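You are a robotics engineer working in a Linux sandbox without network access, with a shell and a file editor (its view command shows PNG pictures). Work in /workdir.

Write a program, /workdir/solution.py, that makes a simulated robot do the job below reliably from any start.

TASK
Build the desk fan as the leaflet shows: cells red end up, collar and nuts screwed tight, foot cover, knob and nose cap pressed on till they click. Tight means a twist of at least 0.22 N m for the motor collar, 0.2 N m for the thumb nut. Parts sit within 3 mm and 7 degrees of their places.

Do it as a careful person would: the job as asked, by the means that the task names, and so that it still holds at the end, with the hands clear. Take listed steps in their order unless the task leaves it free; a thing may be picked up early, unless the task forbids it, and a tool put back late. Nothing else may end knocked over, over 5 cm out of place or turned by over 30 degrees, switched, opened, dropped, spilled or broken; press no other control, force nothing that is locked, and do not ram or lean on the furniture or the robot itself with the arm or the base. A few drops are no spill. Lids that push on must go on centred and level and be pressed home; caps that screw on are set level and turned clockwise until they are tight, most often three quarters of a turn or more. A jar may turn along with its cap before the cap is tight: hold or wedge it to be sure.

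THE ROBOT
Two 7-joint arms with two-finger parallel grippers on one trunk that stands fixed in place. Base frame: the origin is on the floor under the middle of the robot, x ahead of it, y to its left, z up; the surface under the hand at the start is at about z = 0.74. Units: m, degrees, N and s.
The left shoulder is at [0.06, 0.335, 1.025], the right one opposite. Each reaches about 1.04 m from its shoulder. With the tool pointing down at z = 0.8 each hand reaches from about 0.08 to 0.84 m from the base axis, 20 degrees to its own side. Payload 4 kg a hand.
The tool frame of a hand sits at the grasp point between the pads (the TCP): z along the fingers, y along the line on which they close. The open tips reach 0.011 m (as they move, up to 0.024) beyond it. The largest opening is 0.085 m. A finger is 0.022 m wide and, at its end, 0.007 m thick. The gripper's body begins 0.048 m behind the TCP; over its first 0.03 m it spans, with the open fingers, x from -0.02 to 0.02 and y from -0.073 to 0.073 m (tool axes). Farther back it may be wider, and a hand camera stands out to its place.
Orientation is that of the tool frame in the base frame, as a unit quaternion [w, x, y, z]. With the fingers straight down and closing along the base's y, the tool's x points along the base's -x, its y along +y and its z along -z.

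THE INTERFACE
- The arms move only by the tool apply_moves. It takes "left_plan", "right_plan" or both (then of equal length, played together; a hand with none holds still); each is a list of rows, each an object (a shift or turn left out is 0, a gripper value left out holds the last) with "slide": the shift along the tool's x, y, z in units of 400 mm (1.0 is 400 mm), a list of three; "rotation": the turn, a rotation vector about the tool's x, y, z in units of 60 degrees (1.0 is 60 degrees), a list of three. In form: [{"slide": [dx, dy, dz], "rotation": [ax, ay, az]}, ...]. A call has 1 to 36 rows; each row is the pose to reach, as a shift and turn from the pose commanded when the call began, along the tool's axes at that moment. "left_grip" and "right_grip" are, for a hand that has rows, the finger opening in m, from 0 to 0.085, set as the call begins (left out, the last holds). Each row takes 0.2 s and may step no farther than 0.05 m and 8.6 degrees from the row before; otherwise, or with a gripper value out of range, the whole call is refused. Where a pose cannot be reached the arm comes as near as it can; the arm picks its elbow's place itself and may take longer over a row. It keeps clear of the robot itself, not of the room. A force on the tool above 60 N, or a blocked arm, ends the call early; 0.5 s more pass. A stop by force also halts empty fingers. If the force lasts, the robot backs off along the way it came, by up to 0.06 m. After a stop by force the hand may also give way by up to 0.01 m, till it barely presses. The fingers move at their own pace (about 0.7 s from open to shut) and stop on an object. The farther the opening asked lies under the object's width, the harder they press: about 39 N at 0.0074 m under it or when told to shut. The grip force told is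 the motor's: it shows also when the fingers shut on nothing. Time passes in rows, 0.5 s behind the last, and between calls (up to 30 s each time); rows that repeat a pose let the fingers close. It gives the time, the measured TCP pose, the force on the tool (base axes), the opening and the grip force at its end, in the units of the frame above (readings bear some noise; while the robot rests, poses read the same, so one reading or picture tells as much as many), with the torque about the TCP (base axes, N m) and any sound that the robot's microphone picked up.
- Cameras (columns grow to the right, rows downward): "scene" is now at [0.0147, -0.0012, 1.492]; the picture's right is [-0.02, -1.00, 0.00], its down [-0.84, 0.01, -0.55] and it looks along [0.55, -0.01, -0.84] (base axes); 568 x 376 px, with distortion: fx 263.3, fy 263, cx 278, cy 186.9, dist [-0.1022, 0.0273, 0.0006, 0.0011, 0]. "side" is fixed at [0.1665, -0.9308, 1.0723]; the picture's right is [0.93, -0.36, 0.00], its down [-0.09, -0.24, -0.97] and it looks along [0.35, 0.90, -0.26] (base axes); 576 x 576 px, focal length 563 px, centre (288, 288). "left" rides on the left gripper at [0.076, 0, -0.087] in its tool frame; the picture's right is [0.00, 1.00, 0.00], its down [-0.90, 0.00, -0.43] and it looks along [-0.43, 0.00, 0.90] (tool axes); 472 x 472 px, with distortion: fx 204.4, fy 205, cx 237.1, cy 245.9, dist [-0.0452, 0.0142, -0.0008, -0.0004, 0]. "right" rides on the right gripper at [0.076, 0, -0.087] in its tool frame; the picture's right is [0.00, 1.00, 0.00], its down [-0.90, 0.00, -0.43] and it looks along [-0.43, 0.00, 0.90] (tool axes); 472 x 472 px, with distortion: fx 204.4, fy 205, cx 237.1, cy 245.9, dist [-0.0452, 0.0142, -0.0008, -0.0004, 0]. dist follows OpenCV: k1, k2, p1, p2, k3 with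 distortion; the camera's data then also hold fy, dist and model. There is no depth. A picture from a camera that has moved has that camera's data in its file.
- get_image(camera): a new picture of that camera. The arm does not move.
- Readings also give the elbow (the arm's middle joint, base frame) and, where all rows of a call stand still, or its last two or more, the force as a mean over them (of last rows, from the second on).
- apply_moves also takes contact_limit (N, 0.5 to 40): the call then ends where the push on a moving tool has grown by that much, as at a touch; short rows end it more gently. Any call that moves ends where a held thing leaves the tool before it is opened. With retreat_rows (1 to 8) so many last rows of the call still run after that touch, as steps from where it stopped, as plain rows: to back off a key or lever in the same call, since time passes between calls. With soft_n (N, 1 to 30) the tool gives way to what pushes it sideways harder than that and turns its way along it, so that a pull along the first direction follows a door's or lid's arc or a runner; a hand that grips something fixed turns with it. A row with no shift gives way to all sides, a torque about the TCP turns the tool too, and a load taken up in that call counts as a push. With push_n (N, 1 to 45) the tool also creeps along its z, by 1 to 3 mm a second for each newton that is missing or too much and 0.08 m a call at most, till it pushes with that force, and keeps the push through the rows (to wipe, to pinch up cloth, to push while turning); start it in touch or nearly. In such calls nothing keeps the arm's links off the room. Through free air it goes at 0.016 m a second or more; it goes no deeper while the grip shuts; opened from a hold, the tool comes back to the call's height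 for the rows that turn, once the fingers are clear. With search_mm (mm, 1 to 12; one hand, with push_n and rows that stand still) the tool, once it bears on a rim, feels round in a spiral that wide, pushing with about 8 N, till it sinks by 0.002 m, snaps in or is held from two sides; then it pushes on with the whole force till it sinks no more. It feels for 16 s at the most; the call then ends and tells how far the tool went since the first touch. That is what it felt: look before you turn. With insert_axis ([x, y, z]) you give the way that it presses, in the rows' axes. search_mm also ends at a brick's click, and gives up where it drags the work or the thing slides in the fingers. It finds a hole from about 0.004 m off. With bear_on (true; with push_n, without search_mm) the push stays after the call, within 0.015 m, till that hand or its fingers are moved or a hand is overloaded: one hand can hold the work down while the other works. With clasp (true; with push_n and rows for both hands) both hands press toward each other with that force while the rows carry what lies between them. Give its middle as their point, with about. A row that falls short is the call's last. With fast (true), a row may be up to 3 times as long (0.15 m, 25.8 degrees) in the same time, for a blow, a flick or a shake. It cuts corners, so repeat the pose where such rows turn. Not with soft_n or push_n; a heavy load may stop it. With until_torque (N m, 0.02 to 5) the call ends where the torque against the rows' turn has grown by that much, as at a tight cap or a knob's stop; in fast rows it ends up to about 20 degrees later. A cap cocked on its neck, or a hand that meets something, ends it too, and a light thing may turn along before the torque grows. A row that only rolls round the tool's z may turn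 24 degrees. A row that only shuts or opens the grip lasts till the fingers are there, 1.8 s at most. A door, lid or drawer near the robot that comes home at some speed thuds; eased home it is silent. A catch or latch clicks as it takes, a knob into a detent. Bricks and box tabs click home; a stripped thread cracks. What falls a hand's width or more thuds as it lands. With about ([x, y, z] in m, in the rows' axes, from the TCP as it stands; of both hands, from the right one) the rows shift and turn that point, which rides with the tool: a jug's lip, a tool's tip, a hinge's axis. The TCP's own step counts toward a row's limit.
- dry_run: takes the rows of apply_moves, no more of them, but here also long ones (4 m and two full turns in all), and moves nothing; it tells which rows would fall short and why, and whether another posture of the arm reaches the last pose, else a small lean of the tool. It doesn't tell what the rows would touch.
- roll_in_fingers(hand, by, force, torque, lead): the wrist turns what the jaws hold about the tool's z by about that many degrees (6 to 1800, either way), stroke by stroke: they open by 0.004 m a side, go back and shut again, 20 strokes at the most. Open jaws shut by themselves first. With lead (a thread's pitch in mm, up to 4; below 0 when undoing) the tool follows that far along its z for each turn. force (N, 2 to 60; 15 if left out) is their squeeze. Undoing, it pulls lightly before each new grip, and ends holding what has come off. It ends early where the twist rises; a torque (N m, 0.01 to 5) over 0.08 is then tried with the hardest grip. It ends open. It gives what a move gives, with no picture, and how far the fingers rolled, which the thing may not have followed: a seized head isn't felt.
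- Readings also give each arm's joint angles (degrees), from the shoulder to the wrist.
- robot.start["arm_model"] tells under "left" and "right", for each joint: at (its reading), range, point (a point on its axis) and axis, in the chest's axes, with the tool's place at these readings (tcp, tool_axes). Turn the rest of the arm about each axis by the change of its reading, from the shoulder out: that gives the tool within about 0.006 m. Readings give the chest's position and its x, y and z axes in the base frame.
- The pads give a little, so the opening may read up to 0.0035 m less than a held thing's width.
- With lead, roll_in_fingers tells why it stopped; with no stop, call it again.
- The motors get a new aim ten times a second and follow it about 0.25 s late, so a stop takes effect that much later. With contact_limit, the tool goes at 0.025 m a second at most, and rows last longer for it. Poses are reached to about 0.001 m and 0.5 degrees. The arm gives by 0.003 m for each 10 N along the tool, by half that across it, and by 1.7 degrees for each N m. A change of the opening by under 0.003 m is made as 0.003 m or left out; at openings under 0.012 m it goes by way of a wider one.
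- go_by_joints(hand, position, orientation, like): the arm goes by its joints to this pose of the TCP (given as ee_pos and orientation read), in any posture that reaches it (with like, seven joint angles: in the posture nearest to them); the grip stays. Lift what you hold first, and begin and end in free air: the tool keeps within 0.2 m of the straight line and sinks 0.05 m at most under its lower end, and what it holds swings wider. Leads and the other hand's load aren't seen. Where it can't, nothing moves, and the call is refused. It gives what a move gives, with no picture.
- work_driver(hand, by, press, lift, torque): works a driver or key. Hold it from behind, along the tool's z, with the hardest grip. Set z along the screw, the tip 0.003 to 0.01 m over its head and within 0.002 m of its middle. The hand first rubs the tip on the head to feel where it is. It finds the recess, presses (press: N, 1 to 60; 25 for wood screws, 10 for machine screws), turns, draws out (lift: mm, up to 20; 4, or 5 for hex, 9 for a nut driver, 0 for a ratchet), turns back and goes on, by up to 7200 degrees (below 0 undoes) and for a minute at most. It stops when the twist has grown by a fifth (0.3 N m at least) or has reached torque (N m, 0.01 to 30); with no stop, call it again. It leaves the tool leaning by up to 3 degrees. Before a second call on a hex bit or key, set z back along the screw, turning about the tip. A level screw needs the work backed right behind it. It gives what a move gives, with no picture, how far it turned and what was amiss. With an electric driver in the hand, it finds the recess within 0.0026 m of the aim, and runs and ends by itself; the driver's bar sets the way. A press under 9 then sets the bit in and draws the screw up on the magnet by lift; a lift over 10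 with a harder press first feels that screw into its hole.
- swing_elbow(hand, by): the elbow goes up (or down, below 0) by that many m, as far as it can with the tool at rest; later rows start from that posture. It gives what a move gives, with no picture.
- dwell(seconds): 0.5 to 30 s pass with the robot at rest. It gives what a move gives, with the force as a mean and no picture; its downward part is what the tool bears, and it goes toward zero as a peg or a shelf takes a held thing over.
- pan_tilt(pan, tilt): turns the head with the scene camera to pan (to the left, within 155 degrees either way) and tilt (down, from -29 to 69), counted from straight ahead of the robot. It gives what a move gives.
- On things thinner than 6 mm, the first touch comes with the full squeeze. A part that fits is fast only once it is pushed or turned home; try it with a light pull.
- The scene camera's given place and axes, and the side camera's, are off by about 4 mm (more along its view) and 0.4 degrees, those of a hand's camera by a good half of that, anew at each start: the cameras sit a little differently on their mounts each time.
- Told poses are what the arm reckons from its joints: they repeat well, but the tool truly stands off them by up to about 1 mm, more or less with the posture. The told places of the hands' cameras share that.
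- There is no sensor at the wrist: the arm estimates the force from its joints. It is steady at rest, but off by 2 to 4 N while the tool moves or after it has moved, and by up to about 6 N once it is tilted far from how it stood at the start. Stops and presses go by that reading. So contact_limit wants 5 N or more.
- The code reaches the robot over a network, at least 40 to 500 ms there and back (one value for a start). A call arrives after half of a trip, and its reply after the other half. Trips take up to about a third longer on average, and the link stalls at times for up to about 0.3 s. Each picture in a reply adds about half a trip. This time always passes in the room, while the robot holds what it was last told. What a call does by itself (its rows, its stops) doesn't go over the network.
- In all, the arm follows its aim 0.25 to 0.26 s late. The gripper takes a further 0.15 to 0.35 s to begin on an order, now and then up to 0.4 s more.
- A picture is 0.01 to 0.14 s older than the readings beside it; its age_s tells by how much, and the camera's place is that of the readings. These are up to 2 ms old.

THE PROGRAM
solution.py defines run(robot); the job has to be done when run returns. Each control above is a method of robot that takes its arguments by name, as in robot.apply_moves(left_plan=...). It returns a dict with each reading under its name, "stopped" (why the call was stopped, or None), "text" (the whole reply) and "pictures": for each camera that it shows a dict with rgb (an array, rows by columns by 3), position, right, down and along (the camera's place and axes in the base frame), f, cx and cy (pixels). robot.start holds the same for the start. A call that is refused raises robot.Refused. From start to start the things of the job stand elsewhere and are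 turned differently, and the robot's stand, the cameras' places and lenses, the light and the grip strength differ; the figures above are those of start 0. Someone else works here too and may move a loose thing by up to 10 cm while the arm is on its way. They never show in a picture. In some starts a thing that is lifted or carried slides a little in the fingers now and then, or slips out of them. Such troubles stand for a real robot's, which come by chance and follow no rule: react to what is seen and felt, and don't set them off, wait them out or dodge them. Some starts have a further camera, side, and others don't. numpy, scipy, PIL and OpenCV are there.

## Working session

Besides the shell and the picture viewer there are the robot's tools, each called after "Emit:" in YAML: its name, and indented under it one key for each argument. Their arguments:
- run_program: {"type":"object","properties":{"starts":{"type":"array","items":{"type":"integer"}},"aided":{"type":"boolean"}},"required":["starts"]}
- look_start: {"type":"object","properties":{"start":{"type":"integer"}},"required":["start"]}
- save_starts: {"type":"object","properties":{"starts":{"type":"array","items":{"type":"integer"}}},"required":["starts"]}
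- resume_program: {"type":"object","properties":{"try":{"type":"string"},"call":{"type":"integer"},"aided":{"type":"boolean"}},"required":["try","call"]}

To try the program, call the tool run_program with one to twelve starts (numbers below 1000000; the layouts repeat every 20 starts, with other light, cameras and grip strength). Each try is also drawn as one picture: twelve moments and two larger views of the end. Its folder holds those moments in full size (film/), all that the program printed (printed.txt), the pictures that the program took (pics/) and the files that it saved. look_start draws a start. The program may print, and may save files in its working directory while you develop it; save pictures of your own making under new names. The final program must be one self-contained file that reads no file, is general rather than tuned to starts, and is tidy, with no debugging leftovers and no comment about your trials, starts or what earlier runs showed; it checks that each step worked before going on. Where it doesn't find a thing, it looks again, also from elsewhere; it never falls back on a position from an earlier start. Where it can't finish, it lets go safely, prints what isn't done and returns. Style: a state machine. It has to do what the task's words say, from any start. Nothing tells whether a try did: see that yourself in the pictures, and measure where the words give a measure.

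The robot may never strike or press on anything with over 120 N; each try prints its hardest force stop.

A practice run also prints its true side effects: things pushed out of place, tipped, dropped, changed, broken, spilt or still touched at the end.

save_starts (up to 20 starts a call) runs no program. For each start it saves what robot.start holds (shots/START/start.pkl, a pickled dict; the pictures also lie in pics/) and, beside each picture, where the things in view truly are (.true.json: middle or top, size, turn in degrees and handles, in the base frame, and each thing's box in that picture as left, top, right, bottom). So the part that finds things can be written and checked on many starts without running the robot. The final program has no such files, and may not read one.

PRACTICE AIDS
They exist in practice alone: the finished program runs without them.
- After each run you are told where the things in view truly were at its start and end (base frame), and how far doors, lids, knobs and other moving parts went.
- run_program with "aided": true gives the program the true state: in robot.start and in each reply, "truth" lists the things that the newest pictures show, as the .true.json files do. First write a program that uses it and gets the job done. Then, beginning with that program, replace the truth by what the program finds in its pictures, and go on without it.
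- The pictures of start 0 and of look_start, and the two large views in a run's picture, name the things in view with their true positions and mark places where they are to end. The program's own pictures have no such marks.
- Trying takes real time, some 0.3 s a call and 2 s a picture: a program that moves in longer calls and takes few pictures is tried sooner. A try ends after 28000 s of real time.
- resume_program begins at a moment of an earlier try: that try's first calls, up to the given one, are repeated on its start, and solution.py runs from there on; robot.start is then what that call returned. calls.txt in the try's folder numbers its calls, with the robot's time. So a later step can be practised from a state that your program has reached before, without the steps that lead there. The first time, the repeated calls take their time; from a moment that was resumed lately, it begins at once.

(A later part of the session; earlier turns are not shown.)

```bash
cd /workdir; cut -c1-230 runs/017_start3/log.txt | grep -v '^   search\|^   base\|^   still' | head -330 | tail -n +14 | awk 'NR<200'
```

```text
      #52 6 {'contact_limit': 6} [661.2 -39.2 789.8] w 0.0275 F [-0.1, 1.1, 0.8] T [-0.07, -0.09, 0.0]  
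RELEASE motor #52 t=132 r=216 gap 2.8
CHECK motor #53 t=134 r=218 
>> The motor is in its place.
   check [662.1 -37.5 747.6] t3.9 y-150 c0.48 e0.59 n212 h0 m0.24 off [ 0.6  0.6 -2.4] TRUTH d=[ 0.1  0.6 -0. ] tilt 0 yaw -70.0 z [0.75, 0.806]
LOOK motor collar #58 t=140 r=224 
   locate motor collar [ 692.4 -216.2  744.3] t0.1 y-0 c0.83 e0.66 n255 h0 m0.55 TRUTH d=[0.4 0.8 0.3] tilt 0 yaw -88.0 z [0.744, 0.759]
MAKE_PLAN motor collar #62 t=145 r=228 
   plan 0.8s right seat 0 cost 0.5 w48 tip [0. 0. 2.] | lean 0 tw 49 op 55 fall 0.0 c 0.4 [ 692.4 -216.2  744.3] t0.1 y-120 | lean 0 tw -11 op 62 fall 0.0 c 0.0 [660.1 -39.4 760. ] t0.0 y-165
PICK motor collar #62 t=145 r=229 
      #65 5 {'contact_limit': 8} [ 691.9 -216.4  766.3] w 0.0551 F [-0.6, -0.9, -0.7] T [-0.06, -0.05, 0.05]  
   load [ 0.5  0.2 14.7] [-0.1  0.1  0.2] w 0.0479 [  0.49 151.  ] TRUTH d=[ 0.4  0.1 -1. ] tilt 0 yaw -88.0 z [0.744, 0.759]
CARRY motor collar #68 t=155 r=240 
   load [-0.2 -0.2 14.8] [-0.  -0.   0.2] w 0.0479 [  0.39 151.  ] TRUTH d=[-0.7  0.8 -0.1] tilt 1 yaw -132.0 z [0.78, 0.795]
INSERT motor collar #70 t=159 r=246 
      #72 5 {'contact_limit': 6} [660.6 -39.3 788.4] w 0.0479 F [0.6, -1.5, 0.3] T [0.15, 0.06, 0.09]  row 5: the force on the tool changed by as much as was asked
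SCREW motor collar #72 t=162 r=250 gap 5.7
   twist 0.14 gap 4.9
   twist 0.11 gap 3.7
      #97 32 {'until_torque': 0.5} [660.4 -39.  785.6] w 0.0476 F [-0.1, 3.4, 0.8] T [-0.29, -0.15, -0.28]  row 21: the torque grew by the amount asked
   twist 0.71 gap 2.7
RELEASE motor collar #102 t=252 r=416 gap 2.7
CHECK motor collar #103 t=253 r=418 
>> The motor collar is in its place.
   check [660.4 -39.3 759.8] t1.1 y165 c0.69 e0.56 n288 h0 m0.33 off [ 0.4  0.  -0.1] TRUTH d=[-0.   0.8 -0.1] tilt 0 yaw -140.0 z [0.76, 0.775]
LOOK speed switch #108 t=259 r=424 
   locate speed switch [ 698.3 -287.9  743.8] t0.3 y3 c0.85 e0.55 n174 h0 m0.47 TRUTH d=[ 0.1  1.  -0.2] tilt 0 yaw -87.0 z [0.744, 0.824]
MAKE_PLAN speed switch #112 t=265 r=429 
   plan 0.2s right seat 0 cost 0.1 w24 tip [ 0.  0. 30.] | lean 0 tw -1 op 38 fall 0.0 c 0.0 [ 698.3 -287.9  743.8] t0.3 y3 | lean 0 tw -31 op 38 fall 0.0 c 0.1 [555.  -39.6 757.9] t0.0 y0
PICK speed switch #112 t=265 r=430 
      #115 13 {'contact_limit': 8} [ 698.3 -288.4  796.8] w 0.0381 F [-0.8, 0.3, -1.1] T [-0.19, 0.01, 0.21]  
   load [-0.9 -0.1 11.5] [-0.4  0.2 -0.5] w 0.0241 [  0.4 103. ] TRUTH d=[-0.5  0.7 -0.3] tilt 0 yaw -87.0 z [0.744, 0.824]
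CARRY speed switch #118 t=274 r=440 
   load [-1.1 -0.6 11.5] [-0.4  0.1 -0.4] w 0.0241 [ 0.5 90. ] TRUTH d=[-0.4  0.4 -0.9] tilt 0 yaw -90.0 z [0.781, 0.862]
INSERT speed switch #120 t=279 r=447 
      #122 6 {'contact_limit': 6} [556.3 -39.6 811.1] w 0.0241 F [0.4, -1.1, 3.5] T [-0.08, 0.12, 0.18]  
RELEASE speed switch #122 t=282 r=452 gap -0.6
CHECK speed switch #123 t=284 r=454 
>> The speed switch is in its place.
   check [555.  -38.9 757. ] t0.6 y-0 c0.58 e0.45 n253 h0 m0.22 off [ 0.4  0.2 -1.2] TRUTH d=[-1.1  0.9  0.2] tilt 0 yaw -90.0 z [0.758, 0.838]
LOOK cell #128 t=290 r=460 
   locate cell [ 701.  -353.3  743.7] t0.1 y-0 c0.75 e0.51 n152 h0 m0.38 TRUTH d=[-0.   0.6  0.2] tilt 0 yaw -81.0 z [0.744, 0.809]
MAKE_PLAN cell #132 t=296 r=466 
   plan 0.4s right seat 0 cost 0.1 w18 tip [ 0.  0. 36.] | lean 0 tw 2 op 32 fall 0.0 c 0.0 [ 701.  -353.3  743.7] t0.1 y180 | lean 0 tw 41 op 32 fall 0.0 c 0.1 [555.   -3.1 758.2] t0.0 y-105
PICK cell #132 t=296 r=466 
      #136 8 {'contact_limit': 8} [ 701.5 -353.6  803.5] w 0.0323 F [1.6, 0.2, 3.0] T [-0.07, 0.12, 0.21]  
   load [-1.5  0.1 12.4] [ 0.  -0.2 -0.1] w 0.018 [  0.38 100.  ] TRUTH d=[-0.4  0.5 -1.1] tilt 0 yaw -81.0 z [0.744, 0.809]
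CARRY cell #139 t=306 r=477 
   load [-1.3  0.5 12.4] [-0.  -0.3 -0.1] w 0.018 [ 0.48 92.  ] TRUTH d=[ 0.3 -0.3 -0.8] tilt 0 yaw -6.0 z [0.786, 0.851]
INSERT cell #141 t=312 r=485 
      #143 6 {'contact_limit': 6} [556.4  -1.8 817.7] w 0.018 F [0.6, -0.3, 5.1] T [-0.34, 0.22, 0.24]  
RELEASE cell #143 t=316 r=491 gap -0.7
CHECK cell #144 t=317 r=494 
>> The cell is in its place.
   check [552.7  -6.2 756.6] t4.8 y-105 c0.77 e0.56 n193 h0 m0.36 off [-1.9 -1.1 -1.5] TRUTH d=[ 0.4 -0.1  0.5] tilt 0 yaw -6.0 z [0.758, 0.823]
LOOK cell #149 t=324 r=500 
   locate cell [ 704.8 -421.1  743.6] t0.1 y-0 c0.77 e0.52 n150 h0 m0.40 TRUTH d=[-0.2  0.9  0.1] tilt 0 yaw -89.0 z [0.744, 0.809]
MAKE_PLAN cell #153 t=330 r=506 
   plan 0.6s right seat 1 cost 0.3 w18 tip [ 3.6  0.  38.9] | lean 8 tw 7 op 32 fall 0.0 c 0.1 [ 704.8 -421.1  743.6] t0.1 y180 | lean 8 tw 44 op 32 fall 0.1 c 0.2 [556.1 -75.1 758. ] t0.0 y-105
PICK cell #153 t=330 r=506 
      #156 8 {'contact_limit': 8} [ 704.7 -421.1  805.8] w 0.032 F [3.1, -0.4, 0.0] T [0.02, 0.39, 0.09]  
   load [ 2.6  0.2 14.4] [ 0.   0.1 -0.1] w 0.018 [  0.4 110. ] TRUTH d=[ 0.1 -0.4 -1.1] tilt 0 yaw -89.0 z [0.744, 0.809]
CARRY cell #159 t=340 r=516 
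   load [ 2.6  0.3 14.5] [ 0.  -0.  -0.1] w 0.018 [ 0.49 99.  ] TRUTH d=[ 0.3  0.4 -0.6] tilt 0 yaw -14.0 z [0.785, 0.85]
INSERT cell #161 t=346 r=524 
      #163 6 {'contact_limit': 6} [555.8 -75.7 820.9] w 0.018 F [1.7, 0.1, 1.5] T [0.03, 0.09, 0.15]  
RELEASE cell #163 t=349 r=528 gap 0.2
CHECK cell #164 t=351 r=530 
>> The cell is in its place.
   check [552.8 -77.5 757. ] t3.9 y-105 c0.76 e0.51 n203 h0 m0.33 off [-1.6 -0.9 -1. ] TRUTH d=[-0.1  0.   0.5] tilt 0 yaw -14.0 z [0.758, 0.823]
LOOK foot cover #169 t=358 r=536 
   locate foot cover [684.6 319.7 759.4] t89.9 y-145 c0.93 e0.87 n459 h1.0 m0.93 TRUTH d=[-0.9 -1.6 -0.5] tilt 90 yaw -168.0 z [0.74, 0.78]
MAKE_PLAN foot cover #174 t=368 r=545 
   plan 3.2s left seat None cost 4.0 w69 tip [-1.5 39.5 34.5] | lean 45 tw 19 op 83 fall 0.0 c 1.7 [684.6 319.7 759.4] t89.9 y35 | lean 45 tw 68 op 83 fall 0.0 c 2.3 [735.9 367.6 798. ] t90.0 y-90
PICK foot cover #174 t=368 r=548 
      #177 7 {'contact_limit': 8} [627.5 341.9 772.7] w 0.0853 F [-0.8, 2.2, 1.1] T [-0.42, 0.21, -0.1]  
   load [-0.5  0.8  5.2] [ 0.2  0.1 -0.1] w 0.0687 [  0.81 239.  ] TRUTH d=[-1.2 -1.1 -0.7] tilt 90 yaw -167.0 z [0.74, 0.781]
CARRY foot cover #180 t=379 r=558 
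   load [0.7 0.2 6. ] [ 0.1 -0.2 -0.3] w 0.0687 [  0.81 251.  ] TRUTH d=[-0.  -1.  -0.4] tilt 91 yaw -178.0 z [0.752, 0.869]
   slid? True 0.1s
   load [0.7 0.2 6. ] [ 0.1 -0.2 -0.3] w 0.0687 [  0.81 251.  ] TRUTH d=[-0.  -1.  -0.4] tilt 91 yaw -178.0 z [0.752, 0.869]
>> The foot cover has slid in the fingers.
NEW_GOAL foot cover #182 t=384 r=564 
      #184 26 {'contact_limit': 6} [700.5 380.5 850.6] w 0.0687 F [1.3, -0.5, 2.4] T [0.01, 0.24, -0.09]  row 10: the force on the tool changed by as much as was asked
   plan 5.8s none
LOOK foot cover #185 t=390 r=570 
   locate foot cover [735.5 367.2 797.6] t90.1 y-90 c0.84 e0.80 n953 h1.0 m0.77 TRUTH d=[ 0.  -1.1 -0.4] tilt 90 yaw 0.0 z [0.74, 0.856]
MAKE_PLAN foot cover #195 t=404 r=590 
   plan 0.1s left seat 0 cost 4.2 w40 tip [  0.  -10.6  51.2] | lean 53 tw -4 op 54 fall 0.0 c 2.3 [735.5 367.2 797.6] t90.1 y-90 | lean 37 tw 110 op 54 fall 0.0 c 1.8 [556. -39. 758.] t0.0 y-0
PICK foot cover #195 t=404 r=590 
      #198 18 {'contact_limit': 8} [666.6 366.7 799.6] w 0.0544 F [1.1, 2.0, 2.9] T [-0.47, 0.52, -0.11]  
   load [ 4.8  1.1 11. ] [0.1 0.1 0.1] w 0.0401 [  0.73 223.  ] TRUTH d=[-1.2 -1.  -0.8] tilt 90 yaw -68.0 z [0.74, 0.856]
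CARRY foot cover #201 t=424 r=604 
   load [ 5.4  0.5 11.1] [ 0.  -0.3 -0.2] w 0.0401 [  0.64 225.  ] TRUTH d=[ 0.3 -0.8  0.6] tilt 0 yaw 90.0 z [0.782, 0.852]
INSERT foot cover #203 t=431 r=616 
      #205 6 {'contact_limit': 6} [554.8 -37.5 829. ] w 0.0401 F [0.0, -2.1, 3.2] T [0.18, 0.16, 0.14]  row 6: the force on the tool changed by as much as was asked
PRESS foot cover #205 t=434 r=621 gap 1.5
   push 22: clicks 1 ['828.8/6', '828.7/8', '828.7/9', '828.5/12', '828.4/13', '828.2/15', '827.5/18snap', '827.5/4'] 
CHECK foot cover #214 t=443 r=640 
>> The foot cover is in its place.
   check [554.9 -40.2 757.3] t0.4 y-0 c0.94 e0.84 n510 h1.0 m0.77 off [-0.8 -1.4 -1.1] TRUTH d=[ 0.5  0.2 -0.1] tilt 0 yaw 90.0 z [0.758, 0.827]
LOOK speed knob #219 t=452 r=647 
   locate speed knob [ 630.8 -355.5  743.3] t0.0 y0 c0.86 e0.53 n99 h0 m0.45 TRUTH d=[ 0.8  1.5 -1.2] tilt 0 yaw -92.0 z [0.744, 0.758]
MAKE_PLAN speed knob #224 t=464 r=655 
   plan 0.4s right seat 0 cost 0.0 w22 tip [0. 0. 2.] | lean 0 tw 2 op 36 fall 0.0 c 0.0 [ 630.8 -355.5  743.3] t0.0 y-180 | lean 0 tw -1 op 36 fall 0.0 c 0.0 [555.5 -38.8 828.4] t0.0 y-150
PICK speed knob #224 t=464 r=655 
      #227 5 {'contact_limit': 8} [ 630.1 -356.9  769.2] w 0.036 F [0.3, 1.8, 1.1] T [-0.31, -0.11, 0.1]  
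   load [-0.2  0.  18.9] [-0.   0.2 -0. ] w 0.0221 [ 0.46 64.  ] TRUTH d=[ 0.   0.3 -0.9] tilt 0 yaw -92.0 z [0.744, 0.759]
CARRY speed knob #230 t=471 r=663 
   load [-0.1  0.  18.9] [-0.   0.2 -0. ] w 0.0221 [ 0.34 64.  ] TRUTH d=[ 0.1 -0.1 -1.3] tilt 0 yaw -63.0 z [0.852, 0.867]
INSERT speed knob #232 t=476 r=669 
      #234 5 {'contact_limit': 6} [556.3 -38.7 854.8] w 0.0221 F [1.2, 0.2, 1.4] T [-0.19, 0.06, 0.24]  row 5: the force on the tool changed by as much as was asked
PRESS speed knob #234 t=479 r=674 gap 0.7
   push 22: clicks 0 ['854.7/4', '854.7/6', '854.7/7', '854.9/10', '854.8/11', '854.7/14', '854.8/15', '854.7/18', '854.7/20', '854.5/23', '854.2/24', '854.7/0'] 
PRESS_WITH_TIPS speed knob #247 t=493 r=702 
      #250 6 {'contact_limit': 6} [555.3 -38.6 867.8] w 0.0054 F [2.5, -0.1, 1.7] T [-0.03, 0.11, 0.09]  row 6: the force on the tool changed by as much as was asked
   push 46: clicks 1 ['867.7/4', '867.7/5', '867.6/7', '867.6/9', '867.5/11', '867.4/14', '867.4/15', '867.4/18', '867.4/19', '867.3/22', '867.4/24', '866.7/25snap', '866.8/-0'] 
CHECK speed knob #263 t=512 r=730 
>> The speed knob is in its place.
   check [555.9 -38.7 827.9] t1.2 y-150 c0.94 e0.71 n124 h0 m0.57 off [ 0.2  0.4 -0.3] TRUTH d=[-0.4 -0.  -0.3] tilt 0 yaw -64.0 z [0.828, 0.842]
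LOOK rotor #267 t=517 r=735 
   locate rotor [494.  110.8 739.7] t0.0 y-0 c0.76 e0.88 n118 h0 m0.67 TRUTH d=[-1.  -0.2  0.2] tilt 0 yaw -179.0 z [0.74, 0.761]
MAKE_PLAN rotor #272 t=528 r=743 
   plan 0.4s left seat 0 cost 0.5 w28 tip [ 0.   0.  15.3] | lean 0 tw -3 op 42 fall 0.0 c 0.0 [494.  110.8 739.7] t0.0 y150 | lean 0 tw 2 op 42 fall 0.0 c 0.4 [660.6 -39.3 776.7] t0.0 y150
PICK rotor #272 t=528 r=743 
      #275 3 {'contact_limit': 8} [494.6 110.3 779. ] w 0.0422 F [0.7, 1.3, 2.2] T [-0.25, -0.01, 0.15]  
   load [-0.2  0.9 21.7] [-0.2  0.5  0.1] w 0.0279 [ 0.65 55.  ] TRUTH d=[-0.2 -1.2 -1.1] tilt 0 yaw -179.0 z [0.74, 0.761]
CARRY rotor #278 t=536 r=750 
   load [-0.5  1.2 21.7] [-0.2  0.6  0.1] w 0.0279 [ 0.61 54.  ] TRUTH d=[-0.6 -1.1 -0.6] tilt 0 yaw -180.0 z [0.82, 0.842]
INSERT rotor #280 t=540 r=755 
      #282 10 {'contact_limit': 6} [661.  -40.7 815.9] w 0.0279 F [-1.2, 0.1, 3.4] T [0.0, -0.12, 0.07]  
RELEASE rotor #282 t=544 r=760 gap -0.4
CHECK rotor #283 t=546 r=762 
>> The rotor is in its place.
   check [660.2 -40.5 776.4] t0.9 y150 c0.73 e0.83 n108 h0 m0.52 off [ 0.4  0.4 -0.2] TRUTH d=[-1.2 -1.1  0.1] tilt 0 yaw -179.0 z [0.777, 0.798]
LOOK nose cap #288 t=552 r=767 
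   locate nose cap [ 628.7 -292.4  744.4] t0.0 y0 c0.86 e0.85 n25 h0 m0.72 TRUTH d=[0.7 0.6 0.9] tilt 0 yaw -81.0 z [0.744, 0.757]
MAKE_PLAN nose cap #293 t=563 r=774 
   plan 0.4s right seat 0 cost 0.0 w24 tip [0. 0. 1.] | lean 0 tw -4 op 38 fall 0.0 c 0.0 [ 628.7 -292.4  744.4] t0.0 y-180 | lean 0 tw 4 op 38 fall 0.0 c 0.0 [659.8 -41.1 798.1] t0.0 y-150
PICK nose cap #293 t=563 r=775 
      #296 5 {'contact_limit': 8} [ 628.7 -292.7  769.3] w 0.0384 F [0.9, 1.4, 0.5] T [-0.28, -0.11, 0.13]  
   load [-0.4 -0.2 19.7] [0.  0.3 0.1] w 0.0235 [ 0.41 25.  ] TRUTH d=[0.2 0.5 1.1] tilt 0 yaw -81.0 z [0.744, 0.757]
CARRY nose cap #299 t=570 r=782 
   load [-0.7  0.  19.7] [0.  0.3 0.1] w 0.0235 [ 0.64 25.  ] TRUTH d=[-0.   0.5  0.3] tilt 0 yaw -52.0 z [0.82, 0.833]
INSERT nose cap #301 t=574 r=788 
      #303 5 {'contact_limit': 6} [661.4 -39.6 824.8] w 0.0235 F [-0.8, 0.3, 1.2] T [0.0, -0.27, -0.02]  row 5: the force on the tool changed by as much as was asked
PRESS nose cap #303 t=578 r=792 gap 1.9
   push 22: clicks 0 ['824.7/3', '824.7/6', '824.7/7', '824.7/10', '824.6/11', '824.6/14', '824.6/15', '824.5/18', '824.5/19', '824.0/21', '823.5/21', '823.1/22', '823.3/2'] 
PRESS_WITH_TIPS nose cap #317 t=592 r=828 
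      #320 6 {'contact_limit': 6} [661.1 -39.7 836.3] w 0.0065 F [0.4, -1.3, 2.0] T [0.09, -0.01, 0.12]  row 6: the force on the tool changed by as much as was asked
   push 46: clicks 1 ['836.2/4', '836.1/5', '836.1/7', '836.0/9', '836.0/11', '835.9/13', '835.9/14', '835.9/17', '835.8/18', '835.7/21', '835.6/22', '835.5/23', '835.2/25', '834.7/27snap', '834.9/4'] 
CHECK nose cap #335 t=614 r=868 
>> The nose cap is in its place.
   check [661.2 -38.8 798.1] t2.7 y-150 c0.90 e0.82 n49 h0 m0.62 off [ 0.4  1.2 -0.1] TRUTH d=[-0.4  0.1 -0.3] tilt 0 yaw -45.0 z [0.798, 0.811]
LOOK drum #340 t=620 r=874 
   locate drum [728.  223.9 739.3] t0.1 y85 c0.87 e0.77 n1285 h0 m0.67 TRUTH d=[-1.1 -1.1 -0.7] tilt 0 yaw -95.0 z [0.74, 0.796]
MAKE_PLAN drum #345 t=631 r=882 
   plan 0.4s left seat 0 cost 0.1 w5 tip [72.5  0.  34. ] | lean 0 tw -2 op 19 fall 0.0 c 0.0 [728.  223.9 739.3] t0.1 y85 | lean 0 tw 26 op 19 fall 0.0 c 0.0 [660.6 -39.9 757.7] t0.0 y90
PICK drum #345 t=631 r=882 
      #348 7 {'contact_limit': 8} [734.4 296.  797.6] w 0.0184 F [1.8, -0.1, 0.9] T [-0.06, 0.31, 0.07]  
   load [ 0.1  0.7 12.4] [0.1 0.  0.6] w 0.0054 [  0.78 408.  ] TRUTH d=[-0.8 -1.7 -0.6] tilt 0 yaw -96.0 z [0.74, 0.796]
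CARRY drum #351 t=639 r=890 
   load [ 0.2  0.5 12.1] [0.3 0.1 0.7] w 0.0054 [  0.67 408.  ] TRUTH d=[-1.2 -1.5 -0.4] tilt 0 yaw -91.0 z [0.853, 0.91]
INSERT drum #353 t=644 r=897 
      #355 23 {'contact_limit': 6} [660.9  32.3 815.8] w 0.0054 F [-0.6, 0.2, 5.6] T [0.01, -0.02, -0.01]  
RELEASE drum #355 t=651 r=911 gap 0.2
CHECK drum #356 t=653 r=916 
>> The drum is in its place.
   check [660.5 -40.2 757.2] t0.0 y90 c0.88 e0.80 n1230 h0 m0.59 off [ 0.4  0.5 -0.3] TRUTH d=[-0.9 -0.7 -0.5] tilt 0 yaw -90.0 z [0.758, 0.814]
LOOK front guard #361 t=659 r=922 
   locate front guard [493.6 296.6 739.1] t0.1 y75 c0.94 e0.82 n1239 h0 m0.77 TRUTH d=[-0.4 -0.5 -0.9] tilt 0 yaw -15.0 z [0.74, 0.754]
MAKE_PLAN front guard #365 t=665 r=927 
   plan 0.1s left seat 0 cost 0.4 w36 tip [-2.6  0.   6.8] | lean 8 tw -11 op 50 fall 0.0 c 0.1 [493.6 296.6 739.1] t0.1 y165 | lean 8 tw 34 op 50 fall 0.0 c 0.1 [660.1 -40.7 813.7] t0.0 y180
PICK front guard #365 t=665 r=927 
      #368 4 {'contact_limit': 8} [492.8 296.9 767.5] w 0.0503 F [0.5, 0.8, 1.3] T [-0.25, 0.19, 0.05]  
   load [-2.   0.9 19.9] [ 0.  0. -0.] w 0.036 [  0.77 391.  ] TRUTH d=[-0.9 -1.2 -1. ] tilt 0 yaw -15.0 z [0.74, 0.754]
CARRY front guard #371 t=673 r=933 
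   load [-2.2  0.9 19.9] [ 0.1 -0.   0. ] w 0.036 [  0.73 391.  ] TRUTH d=[-0.6 -1.2 -1.3] tilt 0 yaw -1.0 z [0.852, 0.867]
INSERT front guard #373 t=679 r=941 
      #375 9 {'contact_limit': 6} [659.9 -40.  842.1] w 0.036 F [-0.5, 2.5, 4.8] T [-0.15, 0.21, 0.12]  
RELEASE front guard #375 t=683 r=946 gap -0.7
CHECK front guard #376 t=684 r=951 
>> The front guard is in its place.
   check [660.2 -40.6 813. ] t0.3 y180 c0.94 e0.78 n1283 h0 m0.62 off [-0.3 -0.1 -0.8] TRUTH d=[-0.5 -0.5 -0.2] tilt 0 yaw 0.0 z [0.814, 0.828]
LOOK bush #381 t=690 r=956 
   locate bush [ 550.8 -228.8  744.2] t0.0 y0 c0.81 e0.65 n124 h0 m0.53 TRUTH d=[-0.2  1.2 -0.2] tilt 0 yaw -84.0 z [0.744, 0.752]
MAKE_PLAN bush #387 t=702 r=966 
   plan 0.3s right seat 0 cost 0.0 w16 tip [0. 0. 1.] | lean 0 tw 3 op 30 fall 0.0 c 0.0 [ 550.8 -228.8  744.2] t0.0 y-165 | lean 0 tw -3 op 30 fall 0.0 c 0.0 [601.1  19.5 817.1] t0.0 y-150
PICK bush #387 t=702 r=966 
      #390 4 {'contact_limit': 8} [ 550.3 -229.   769.6] w 0.0299 F [0.8, -1.0, 1.7] T [0.09, 0.05, 0.21]  
   load [ 1.1  0.1 21.6] [-0.1  0.1 -0.1] w 0.0156 [ 0.38 64.  ] TRUTH d=[ 0.3  0.2 -0.2] tilt 0 yaw -84.0 z [0.744, 0.752]
CARRY bush #393 t=710 r=973 
   load [ 1.2  0.2 21.7] [-0.1  0.1 -0.1] w 0.0156 [ 0.44 59.  ] TRUTH d=[ 0.4 -0.2 -0.5] tilt 0 yaw -69.0 z [0.851, 0.859]
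INSERT bush #395 t=714 r=980 
      #397 8 {'contact_limit': 6} [601.5  20.4 842.8] w 0.0156 F [2.5, -1.7, 1.6] T [0.13, 0.33, 0.2]  row 8: the force on the tool changed by as much as was asked
RELEASE bush #397 t=719 r=989 gap 0.2
CHECK bush #398 t=720 r=994 
>> The bush is in its place.
   check [601.8  21.3 817.6] t2.9 y-150 c0.74 e0.73 n111 h0 m0.46 off [-0.1  0.2  0.7] TRUTH d=[-0.2  0.9 -0.5] tilt 0 yaw -70.0 z [0.817, 0.825]
```

```bash
cd /workdir; for s in 3 2 7 10; do echo "== $s"; awk '/^LOOK bush/{f=1} f' runs/017_start$s/log.txt | grep -E '^   (plan|twist|check)|^      #.*(search_mm|until)|SCREW|RELEASE thumb|BACK|>> .*(slid|Block|seems)' | sed -E 's/\[ *([-0-9.]+) +([-0-9.]+) +([-0-9.]+) *\] t0.[0-9] y-?[0-9]+//g' | cut -c1-190 | awk '/thumb|twist|until|search_mm|BACK|>>/||/w25/'; done
```

```text
== 3
      #418 2 {'push_n': 8, 'search_mm': 4} [715.5  18.  844.7] w 0.0156 F [0.1, 0.9, 2.4] T [-0.32, -0.01, 0.02]  row 2: it sank and bears again, or is held from two sides right joints allow
   plan 0.6s right seat 0 cost 0.1 w25 tip [0.  0.  4.2] | lean 0 tw -2 op 39 fall 0.0 c 0.0  | lean 0 tw -3 op 39 fall 0.0 c 0.0 
SCREW thumb nut #481 t=847 r=1234 gap 5.4
   twist 0.26 gap 5.0
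RELEASE thumb nut #487 t=855 r=1265 gap 5.0
   plan 1.0s right seat 1 cost 1.4 w25 tip [-5.1  0.   5.5] | lean 15 tw 5 op 39 fall 0.0 c 0.2  | lean 15 tw 2 op 39 fall 0.0 c 1.2 
      #508 2 {'push_n': 8, 'search_mm': 4} [717.9  19.1 857.5] w 0.0248 F [2.6, 0.7, 0.7] T [-0.15, 0.23, 0.29]  row 2: it sank and bears again, or is held from two sides right joints allow 
SCREW thumb nut #510 t=895 r=1315 gap 4.8
   twist 0.11 gap 3.8
   twist 0.11 gap 3.1
   twist 0.04 gap 2.5
   twist 0.07 gap 2.8
   twist 0.14 gap 1.0
      #593 28 {'until_torque': 0.5} [718.2  19.8 852.9] w 0.0231 F [0.7, 1.0, -0.3] T [-0.03, 0.16, -0.22]  row 24: the torque grew by the amount asked
   twist 0.25 gap 0.5
      #601 28 {'until_torque': 0.5} [718.7  18.9 853.1] w 0.0231 F [-0.1, 0.9, 1.8] T [0.04, -0.03, -0.08]  row 6: the torque grew by the amount asked
   twist 0.54 gap -0.0
RELEASE thumb nut #606 t=1237 r=2285 gap -0.0
   plan 0.7s right seat 2 cost 0.3 w25 tip [0. 0. 3.] | lean 0 tw -5 op 39 fall 0.0 c 0.0  | lean 0 tw -5 op 39 fall 0.0 c 0.3 
SCREW thumb nut #627 t=1267 r=2316 gap 4.6
   twist 0.17 gap 4.4
   twist 0.19 gap 4.0
   twist 0.15 gap 2.5
   twist 0.15 gap 2.2
   twist 0.21 gap 0.7
   twist 0.15 gap 0.3
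      #688 32 {'until_torque': 0.5} [721.9 -99.4 851.4] w 0.0231 F [1.3, 2.2, 1.0] T [-0.21, -0.16, -0.13]  row 25: the torque grew by the amount asked
   twist 0.55 gap -0.1
RELEASE thumb nut #693 t=1450 r=2878 gap -0.1
   plan 0.5s right seat 3 cost 0.1 w25 tip [0.  0.  4.2] | lean 0 tw 2 op 39 fall 0.0 c 0.0  | lean 0 tw 6 op 39 fall 0.0 c 0.0 
SCREW thumb nut #714 t=1478 r=2908 gap 5.2
   twist 0.17 gap 5.0
   twist 0.23 gap 3.2
   twist 0.06 gap 1.6
   twist 0.05 gap 0.9
      #763 32 {'until_torque': 0.5} [601.8 -99.6 852.6] w 0.0231 F [1.6, -0.6, 1.4] T [-0.2, -0.05, 0.18]  row 25: the torque grew by the amount asked
   twist 0.52 gap 0.6
RELEASE thumb nut #768 t=1648 r=3365 gap 0.6
== 2
      #363 2 {'push_n': 8, 'search_mm': 4} [570.4 -30.4 842.7] w 0.014 F [-1.3, -0.9, 1.6] T [0.24, -0.19, -0.13]  row 2: it sank and bears again, or is held from two sides right joints allo
   plan 0.4s right seat 0 cost 0.1 w25 tip [0.  0.  4.2] | lean 0 tw -4 op 39 fall 0.0 c 0.0  | lean 0 tw 7 op 39 fall 0.0 c 0.0 
SCREW thumb nut #426 t=763 r=1068 gap 5.7
   twist -0.06 gap 1.1
      #457 32 {'until_torque': 0.5} [450.8 -28.6 852.4] w 0.0232 F [-1.3, 0.3, 0.2] T [0.1, 0.17, -0.06]  row 31: the torque grew by the amount asked
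   twist 0.55 gap 0.4
RELEASE thumb nut #462 t=911 r=1467 gap 0.4
   plan 0.4s right seat 1 cost 0.0 w25 tip [0. 0. 3.] | lean 0 tw -7 op 39 fall 0.0 c 0.0  | lean 0 tw -1 op 39 fall 0.0 c 0.0 
      #483 2 {'push_n': 8, 'search_mm': 4} [568.7 -31.5 855.4] w 0.0244 F [0.0, -0.7, 2.3] T [0.23, 0.05, 0.14]  row 2: it sank and bears again, or is held from two sides right joints allow 
SCREW thumb nut #485 t=950 r=1516 gap 5.1
   twist -0.00 gap 4.8
      #516 32 {'until_torque': 0.5} [569.5 -29.9 850.2] w 0.0237 F [-0.1, 0.8, 1.5] T [0.11, -0.07, -0.12]  row 30: the torque grew by the amount asked
   twist 0.52 gap -0.2
RELEASE thumb nut #521 t=1102 r=1987 gap -0.2
   plan 0.4s right seat 2 cost 0.0 w25 tip [0. 0. 3.] | lean 0 tw -1 op 39 fall 0.0 c 0.0  | lean 0 tw -6 op 39 fall 0.0 c 0.0 
SCREW thumb nut #542 t=1132 r=2024 gap 4.8
   twist -0.03 gap 3.8
   twist 0.06 gap 0.0
   twist 0.16 gap -0.7
      #588 32 {'until_torque': 0.5} [ 569.  -149.2  851. ] w 0.0232 F [-0.5, -0.9, 1.0] T [0.12, 0.08, -0.05]  row 4: the torque grew by the amount asked
   twist 0.41 gap -0.9
RELEASE thumb nut #593 t=1305 r=2511 gap -0.9
   plan 0.4s right seat 3 cost 0.1 w25 tip [0.  0.  4.2] | lean 0 tw 7 op 39 fall 0.0 c 0.0  | lean 0 tw 4 op 39 fall 0.0 c 0.0 
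SCREW thumb nut #614 t=1336 r=2547 gap 4.8
   twist 0.07 gap 4.5
      #645 32 {'until_torque': 0.5} [ 450.9 -148.6  852.4] w 0.0232 F [1.5, 0.6, 1.2] T [0.04, 0.07, -0.17]  row 32: the torque grew by the amount asked
   twist 0.42 gap -0.2
RELEASE thumb nut #650 t=1490 r=3047 gap -0.2
== 7
   plan 0.6s right seat 0 cost 0.1 w25 tip [0.  0.  4.2] | lean 0 tw -5 op 39 fall 0.0 c 0.0  | lean 0 tw -6 op 39 fall 0.0 c 0.0 
SCREW thumb nut #522 t=946 r=1245 gap 5.9
   twist 0.12 gap 5.6
   twist 0.06 gap 4.2
   twist 0.14 gap 2.7
      #565 32 {'until_torque': 0.5} [ 600.  -129.4  853. ] w 0.0231 F [0.0, -0.3, 2.4] T [-0.15, 0.16, -0.04]  row 27: the torque grew by the amount asked
   twist 0.41 gap 1.0
RELEASE thumb nut #570 t=1107 r=1680 gap 1.0
   plan 0.6s right seat 1 cost 0.1 w25 tip [0. 0. 3.] | lean 0 tw -5 op 39 fall 0.0 c 0.0  | lean 0 tw -2 op 39 fall 0.0 c 0.1 
      #591 2 {'push_n': 8, 'search_mm': 4} [ 718.7 -128.4  856.1] w 0.0231 F [-0.1, -2.9, 1.0] T [0.27, 0.22, 0.08]  row 2: it sank and bears again, or is held from two sides right joints al
SCREW thumb nut #593 t=1150 r=1767 gap 5.5
   twist -0.03 gap 3.1
   twist 0.38 gap 0.1
RELEASE thumb nut #629 t=1301 r=2182 gap 0.1
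   plan 0.5s right seat 2 cost 0.0 w25 tip [0. 0. 3.] | lean 0 tw 2 op 39 fall 0.0 c 0.0  | lean 0 tw -7 op 39 fall 0.0 c 0.0 
      #650 2 {'push_n': 8, 'search_mm': 4} [ 719.3 -247.6  856.6] w 0.024 F [0.7, -0.5, 2.7] T [-0.18, 0.19, -0.06]  row 2: it sank and bears again, or is held from two sides right joints al
SCREW thumb nut #652 t=1338 r=2236 gap 4.8
   twist 0.44 gap -0.0
RELEASE thumb nut #682 t=1491 r=2759 gap -0.0
   plan 0.5s right seat 3 cost 0.1 w25 tip [0.  0.  4.2] | lean 0 tw 2 op 39 fall 0.0 c 0.0  | lean 0 tw 6 op 39 fall 0.0 c 0.0 
SCREW thumb nut #703 t=1522 r=2792 gap 5.2
   twist 0.06 gap 4.9
   twist 0.08 gap 4.1
      #740 32 {'until_torque': 0.5} [ 600.1 -247.8  853.1] w 0.0236 F [0.1, -0.8, 1.8] T [0.19, 0.07, -0.08]  row 31: the torque grew by the amount asked
   twist 0.43 gap 0.3
RELEASE thumb nut #745 t=1679 r=3249 gap 0.3
== 10
      #366 2 {'push_n': 8, 'search_mm': 4} [719.8 -81.5 844. ] w 0.014 F [-1.8, 0.3, 2.5] T [0.09, -0.17, -0.02]  row 2: it sank and bears again, or is held from two sides right joints allow
   plan 0.5s right seat 0 cost 0.1 w25 tip [0.  0.  4.2] | lean 0 tw -6 op 39 fall 0.0 c 0.0  | lean 0 tw 4 op 39 fall 0.0 c 0.0 
SCREW thumb nut #429 t=790 r=1029 gap 4.7
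   twist -0.01 gap 3.7
      #460 32 {'until_torque': 0.5} [600.7 -81.6 852.8] w 0.0232 F [-2.8, 1.9, 1.5] T [-0.51, -0.29, -0.14]  row 32: the torque grew by the amount asked
   twist 0.43 gap -0.3
RELEASE thumb nut #465 t=941 r=1410 gap -0.3
   plan 0.8s right seat 1 cost 0.5 w25 tip [-3.   0.   3.4] | lean 8 tw 2 op 39 fall 0.0 c 0.1  | lean 8 tw -7 op 39 fall 0.0 c 0.4 
      #486 2 {'push_n': 8, 'search_mm': 4} [720.  -82.5 856.6] w 0.0232 F [-0.1, -0.2, 2.7] T [0.12, 0.02, -0.02]  row 2: it sank and bears again, or is held from two sides right joints allo
SCREW thumb nut #488 t=979 r=1463 gap 4.5
   twist 0.40 gap -0.2
RELEASE thumb nut #554 t=1262 r=2225 gap -0.2
   plan 0.5s right seat 2 cost 0.0 w25 tip [0. 0. 3.] | lean 0 tw -0 op 39 fall 0.0 c 0.0  | lean 0 tw 3 op 39 fall 0.0 c 0.0 
SCREW thumb nut #574 t=1292 r=2254 gap 4.7
   twist 0.32 gap 1.7
RELEASE thumb nut #604 t=1434 r=2700 gap 1.7
   plan 0.5s right seat 3 cost 0.1 w25 tip [0.  0.  4.2] | lean 0 tw -6 op 39 fall 0.0 c 0.0  | lean 0 tw 1 op 39 fall 0.0 c 0.0 
SCREW thumb nut #625 t=1464 r=2738 gap 5.5
   twist 0.06 gap 5.1
      #656 32 {'until_torque': 0.5} [ 599.6 -200.3  854. ] w 0.0248 F [0.7, 1.1, -0.5] T [-0.03, -0.14, -0.23]  row 24: the torque grew by the amount asked
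   twist 0.11 gap 0.9
      #662 8 {'until_torque': 0.5} [ 599.6 -200.8  853.8] w 0.0232 F [-2.2, 0.6, 1.5] T [0.04, -0.14, -0.08]  row 7: the torque grew by the amount asked
   twist 0.56 gap 0.8
RELEASE thumb nut #667 t=1623 r=3229 gap 0.8
```

```bash
cd /workdir; for s in 3 2 7 10; do echo "== $s"; grep -E 'search_mm|push [0-9]' runs/017_start$s/log.txt | sed -E "s/\['.*('[^']*', '[^']*', '[^']*')\]/\1/" | cut -c1-250; grep '^   check' runs/017_start$s/log.txt | sed -E 's/.* m([0-9.]+) off (\[[^]]*\]).*/\1\2/' | tr -s ' ' | tr '\n' ' '; echo; done; grep -B8 -A8 'cell has slid' runs/017_start2/log.txt | cut -c1-200
```

```text
== 3
   push 22: clicks 1 '828.2/15', '827.5/18snap', '827.5/4' 
   push 22: clicks 0 '854.5/23', '854.2/24', '854.7/0' 
   push 46: clicks 1 '867.4/24', '866.7/25snap', '866.8/-0' 
   push 22: clicks 0 '823.5/21', '823.1/22', '823.3/2' 
   push 46: clicks 1 '835.2/25', '834.7/27snap', '834.9/4' 
      #418 2 {'push_n': 8, 'search_mm': 4} [715.5  18.  844.7] w 0.0156 F [0.1, 0.9, 2.4] T [-0.32, -0.01, 0.02]  row 2: it sank and bears again, or is held from two sides right joints allow a turn about the tool's z of: [200.0, -200.0] the right too
      #508 2 {'push_n': 8, 'search_mm': 4} [717.9  19.1 857.5] w 0.0248 F [2.6, 0.7, 0.7] T [-0.15, 0.23, 0.29]  row 2: it sank and bears again, or is held from two sides right joints allow a turn about the tool's z of: [200.0, -190.0] the right tool
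0.24[ 0.6 0.6 -2.4] 0.33[ 0.4 0. -0.1] 0.22[ 0.4 0.2 -1.2] 0.36[-1.9 -1.1 -1.5] 0.33[-1.6 -0.9 -1. ] 0.77[-0.8 -1.4 -1.1] 0.57[ 0.2 0.4 -0.3] 0.52[ 0.4 0.4 -0.2] 0.62[ 0.4 1.2 -0.1] 0.59[ 0.4 0.5 -0.3] 0.62[-0.3 -0.1 -0.8] 0.46[-0.1 0.2 0.7] 0.34[-2.5 0.1 -0.1] 0.38[-0.6 0.2 1.4] 0.40[-0.2 -0.3 1.7] 0.20[ 0.3 0.7 -0.3] 0.36[-0.9 -2.1 0.1] 0.36[-0.1 -0.7 -0. ] 0.27[ 0.2 0.4 -0.2] 
== 2
   push 22: clicks 1 '824.9/13', '823.9/14snap', '823.9/2' 
   push 22: clicks 1 '853.0/19', '852.4/20snap', '852.6/1' 
   push 22: clicks 1 '824.5/20', '823.5/22snap', '823.5/1' 
      #363 2 {'push_n': 8, 'search_mm': 4} [570.4 -30.4 842.7] w 0.014 F [-1.3, -0.9, 1.6] T [0.24, -0.19, -0.13]  row 2: it sank and bears again, or is held from two sides right joints allow a turn about the tool's z of: [200.0, -210.0] the right to
      #483 2 {'push_n': 8, 'search_mm': 4} [568.7 -31.5 855.4] w 0.0244 F [0.0, -0.7, 2.3] T [0.23, 0.05, 0.14]  row 2: it sank and bears again, or is held from two sides right joints allow a turn about the tool's z of: [200.0, -210.0] the right tool
0.30[ 0.5 1.2 -2.6] 0.33[ 0.7 -0.9 0.1] 0.25[-0.1 -0.8 0.3] 0.34[-0. -1.2 -0.9] 0.24[ 0.1 -1.3 -0.4] 0.82[-0.4 -0.4 0.1] 0.57[ 0.2 0.1 -0.6] 0.51[-0.4 -0.4 -0.4] 0.69[1.1 0.4 0.1] 0.55[ 0.8 -0. -0.3] 0.65[-0.1 0.4 -0.7] 0.53[ 0. -0. -0.] 0.46[-1.1 -1.1 1. ] 0.44[ 0.2 -0.8 1. ] 0.46[ 0.3 -0.4 0.7] 0.36[ 0.2 -1.2 1.5] 0.37[-0.8 -1.2 1.4] 0.36[-0.3 -0.8 1.1] 0.35[ 0.2 -0.4 -0. ] 
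== 7
   push 22: clicks 1 '828.9/11', '828.1/11snap', '828.1/-2' 
   push 22: clicks 1 '854.4/13', '853.6/15snap', '853.7/1' 
   push 22: clicks 0 '825.2/24', '825.1/25', '825.5/4' 
   push 46: clicks 1 '835.2/21', '834.9/22snap', '835.4/3' 
      #591 2 {'push_n': 8, 'search_mm': 4} [ 718.7 -128.4  856.1] w 0.0231 F [-0.1, -2.9, 1.0] T [0.27, 0.22, 0.08]  row 2: it sank and bears again, or is held from two sides right joints allow a turn about the tool's z of: [180.0, -190.0] the right 
      #650 2 {'push_n': 8, 'search_mm': 4} [ 719.3 -247.6  856.6] w 0.024 F [0.7, -0.5, 2.7] T [-0.18, 0.19, -0.06]  row 2: it sank and bears again, or is held from two sides right joints allow a turn about the tool's z of: [190.0, -200.0] the right 
0.26[ 0.3 -0.1 1.3] 0.43[-0.6 -0.3 -0.3] 0.27[-0.3 -0.8 -1.2] 0.39[-0.6 0.6 -1.3] 0.34[-1.8 -1.4 0.6] 0.78[-0.3 -2.1 -1.2] 0.51[ 0.2 -0.5 -0. ] 0.49[ 1. 0.2 -1.6] 0.71[ 0.3 0.4 -0.4] 0.54[ 0.1 0.8 -0.9] 0.66[-0.5 -0.3 -0.4] 0.43[-0.4 0. 1.7] 0.46[0.2 0.8 1.8] 0.41[-0.4 0.1 1.9] 0.43[-0.5 -0.4 1.1] 0.39[ 1. -1.1 0.6] 0.43[-1. 0.3 1. ] 0.43[-0.4 -1.9 0.3] 0.39[-0.1 -0.7 0.4] 
== 10
   push 22: clicks 1 '828.3/20', '827.2/23snap', '827.4/1' 
   push 22: clicks 1 '853.9/12', '852.9/14snap', '853.0/1' 
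      #278 2 {'push_n': 8, 'search_mm': 4} [ 661.3 -141.1  824.3] w 0.0236 F [0.3, -0.2, 1.1] T [0.1, -0.03, -0.03] snap row 2: it sank and bears again, or is held from two sides right joints allow a turn about the tool's z of: [190.0, -210.0] the ri
      #302 2 {'push_n': 8, 'search_mm': 4} [640.5 -70.6 815.5] w 0.004 F [1.8, -0.7, 0.3] T [0.39, 0.31, 0.08]   left joints allow a turn about the tool's z of: [230.0, -150.0] the left tool went since the first touch: [-0.0034, 0.0012, -0.08]
      #366 2 {'push_n': 8, 'search_mm': 4} [719.8 -81.5 844. ] w 0.014 F [-1.8, 0.3, 2.5] T [0.09, -0.17, -0.02]  row 2: it sank and bears again, or is held from two sides right joints allow a turn about the tool's z of: [180.0, -200.0] the right too
      #486 2 {'push_n': 8, 'search_mm': 4} [720.  -82.5 856.6] w 0.0232 F [-0.1, -0.2, 2.7] T [0.12, 0.02, -0.02]  row 2: it sank and bears again, or is held from two sides right joints allow a turn about the tool's z of: [190.0, -200.0] the right to
0.27[ 0.2 -0.2 -0.5] 0.35[-0.1 -0. -0.3] 0.22[ 0.2 0. -0.4] 0.33[-0.2 0.4 -1.5] 0.32[-2.2 -0.9 -0.3] 0.76[-1.4 0.1 -0.6] 0.53[ 0.3 0.5 -0.2] 0.47[ 0.2 0.4 -0.5] 0.67[0.1 0.4 0.8] 0.56[-1.2 0.6 -0.6] 0.57[ 0.1 -0.4 -0.8] 0.43[0.5 0.1 0.5] 0.44[ 0.5 -0.3 -0. ] 0.43[0.4 0.1 1.2] 0.40[-0.2 -0.4 1.9] 0.35[ 0.1 -0.6 -0.3] 0.38[-0.7 -0.2 -0.5] 0.37[-0.4 -0.2 0.3] 0.29[-0.3 0.5 1.1] 
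PICK cell #142 t=320 r=469 
   still True [ 551.1 -467.7  743.2] t0.1 y165 c0.82 e0.42 n101 h0 m0.35 TRUTH d=[ 1.   0.2 -0.3] tilt 0 yaw -98.0 z [0.744, 0.809]
      #146 8 {'contact_limit': 8} [ 550.7 -467.7  806.3] w 0.0321 F [-1.4, 0.1, 1.7] T [0.18, -0.07, 0.05]  
   load [ 2.4 -0.3 15.1] [ 0.3  0.  -0.2] w 0.0181 [  0.42 114.  ] TRUTH d=[ 1.1  0.4 -1.3] tilt 0 yaw -99.0 z [0.744, 0.809]
CARRY cell #149 t=329 r=479 
   load [ 2.3 -0.2 20.1] [ 0.3 -0.1 -0.2] w 0.0181 [  0.52 123.  ] TRUTH d=[-0.3  0.3 -1.8] tilt 0 yaw -5.0 z [0.781, 0.846]
   slid? True 0.1s
   load [ 2.3 -0.2 20.1] [ 0.3 -0.1 -0.2] w 0.0181 [  0.52 123.  ] TRUTH d=[-0.3  0.3 -1.8] tilt 0 yaw -5.0 z [0.781, 0.846]
>> The cell has slid in the fingers.
NEW_GOAL cell #151 t=335 r=488 
   plan 0.0s right seat 1 cost 0.3 w18 tip [ 2.8  0.2 44.6] | lean 8 tw -0 op 32 fall 0.0 c 0.1 [ 550.9 -467.9  743.5] t0.1 y165 | lean 8 tw 39 op 32 fall 0.0 c 0.2 [ 404.9 -124.7  757. ] t0.0 y-106
CARRY cell #151 t=335 r=488 
   load [ 2.2 -0.  20.2] [ 0.1  0.  -0. ] w 0.0181 [  0.55 123.  ] TRUTH d=[-0.   0.3 -1.2] tilt 1 yaw -5.0 z [0.786, 0.851]
   base [510.3 -89.4 739.3] -0.46 [   0.69 1181.  ]
INSERT cell #153 t=337 r=492 
      #155 6 {'contact_limit': 6} [ 405.6 -124.1  825. ] w 0.0181 F [-1.5, -0.8, 3.8] T [-0.01, 0.1, -0.07]  
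RELEASE cell #155 t=340 r=497 gap -0.6
```

```bash
cd /workdir; sed -n 478,492p runs/017_start3/calls.txt | cut -c1-300; cat runs/017_start3/printed.txt | cut -c1-300; grep -E 'TRUTH' runs/017_start3/log.txt | grep check | tail -4 | cut -c1-200; grep -E 'TRUTH' runs/017_start10/log.txt | grep check | tail -4 | cut -c1-200
```

```text
478 843.3 s apply_moves
479 843.4 s get_image
480 845.0 s apply_moves
481 846.7 s apply_moves
482 850.4 s apply_moves
483 851.4 s apply_moves
484 852.4 s apply_moves
485 853.4 s apply_moves
486 854.4 s apply_moves
487 855.4 s apply_moves
488 856.6 s apply_moves
489 857.4 s apply_moves
490 863.2 s apply_moves
491 863.4 s get_image
492 865.4 s apply_moves
The foot cover has slid in the fingers.
The fan is built.
real 3375s
   check [601.   23.2 824.2] t12.8 y76 c0.63 e0.37 n164 h0 m0.20 off [ 0.3  0.7 -0.3] TRUTH d=[117.3 255.2  80.4] tilt 0 yaw -81.0 z [0.744, 0.757]
   check [719.8  19.5 824.9] t0.5 y-120 c0.76 e0.55 n169 h0 m0.36 off [-0.9 -2.1  0.1] TRUTH d=[237.7 255.6  80.7] tilt 0 yaw -81.0 z [0.744, 0.757]
   check [719.7 -99.5 824.8] t1.0 y135 c0.75 e0.56 n167 h0 m0.36 off [-0.1 -0.7 -0. ] TRUTH d=[236.7 135.3  80.9] tilt 0 yaw -81.0 z [0.744, 0.757]
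   check [600.4 -98.7 824.4] t0.3 y135 c0.70 e0.46 n169 h0 m0.27 off [ 0.2  0.4 -0.2] TRUTH d=[ 0.2 -0.  -0.5] tilt 0 yaw -112.0 z [0.825, 0.838]
   check [601.2 -80.9 824.9] t0.1 y75 c0.74 e0.55 n166 h0 m0.35 off [ 0.1 -0.6 -0.3] TRUTH d=[115.1 253.7  81.1] tilt 0 yaw -79.0 z [0.744, 0.757]
   check [719.8 -81.8 824.8] t1.1 y104 c0.74 e0.60 n169 h0 m0.38 off [-0.7 -0.2 -0.5] TRUTH d=[234.3 252.3  81.4] tilt 0 yaw -79.0 z [0.744, 0.757]
   check [ 718.8 -201.4  825.3] t0.6 y60 c0.77 e0.57 n166 h0 m0.37 off [-0.4 -0.2  0.3] TRUTH d=[ 0.2 -1.2 -0. ] tilt 0 yaw -121.0 z [0.825, 0.838]
   check [ 599.  -199.9  825.7] t1.0 y74 c0.74 e0.47 n166 h0 m0.29 off [-0.3  0.5  1.1] TRUTH d=[-119.5   -0.5   -0.4] tilt 0 yaw -121.0 z [0.825, 0.838]
```

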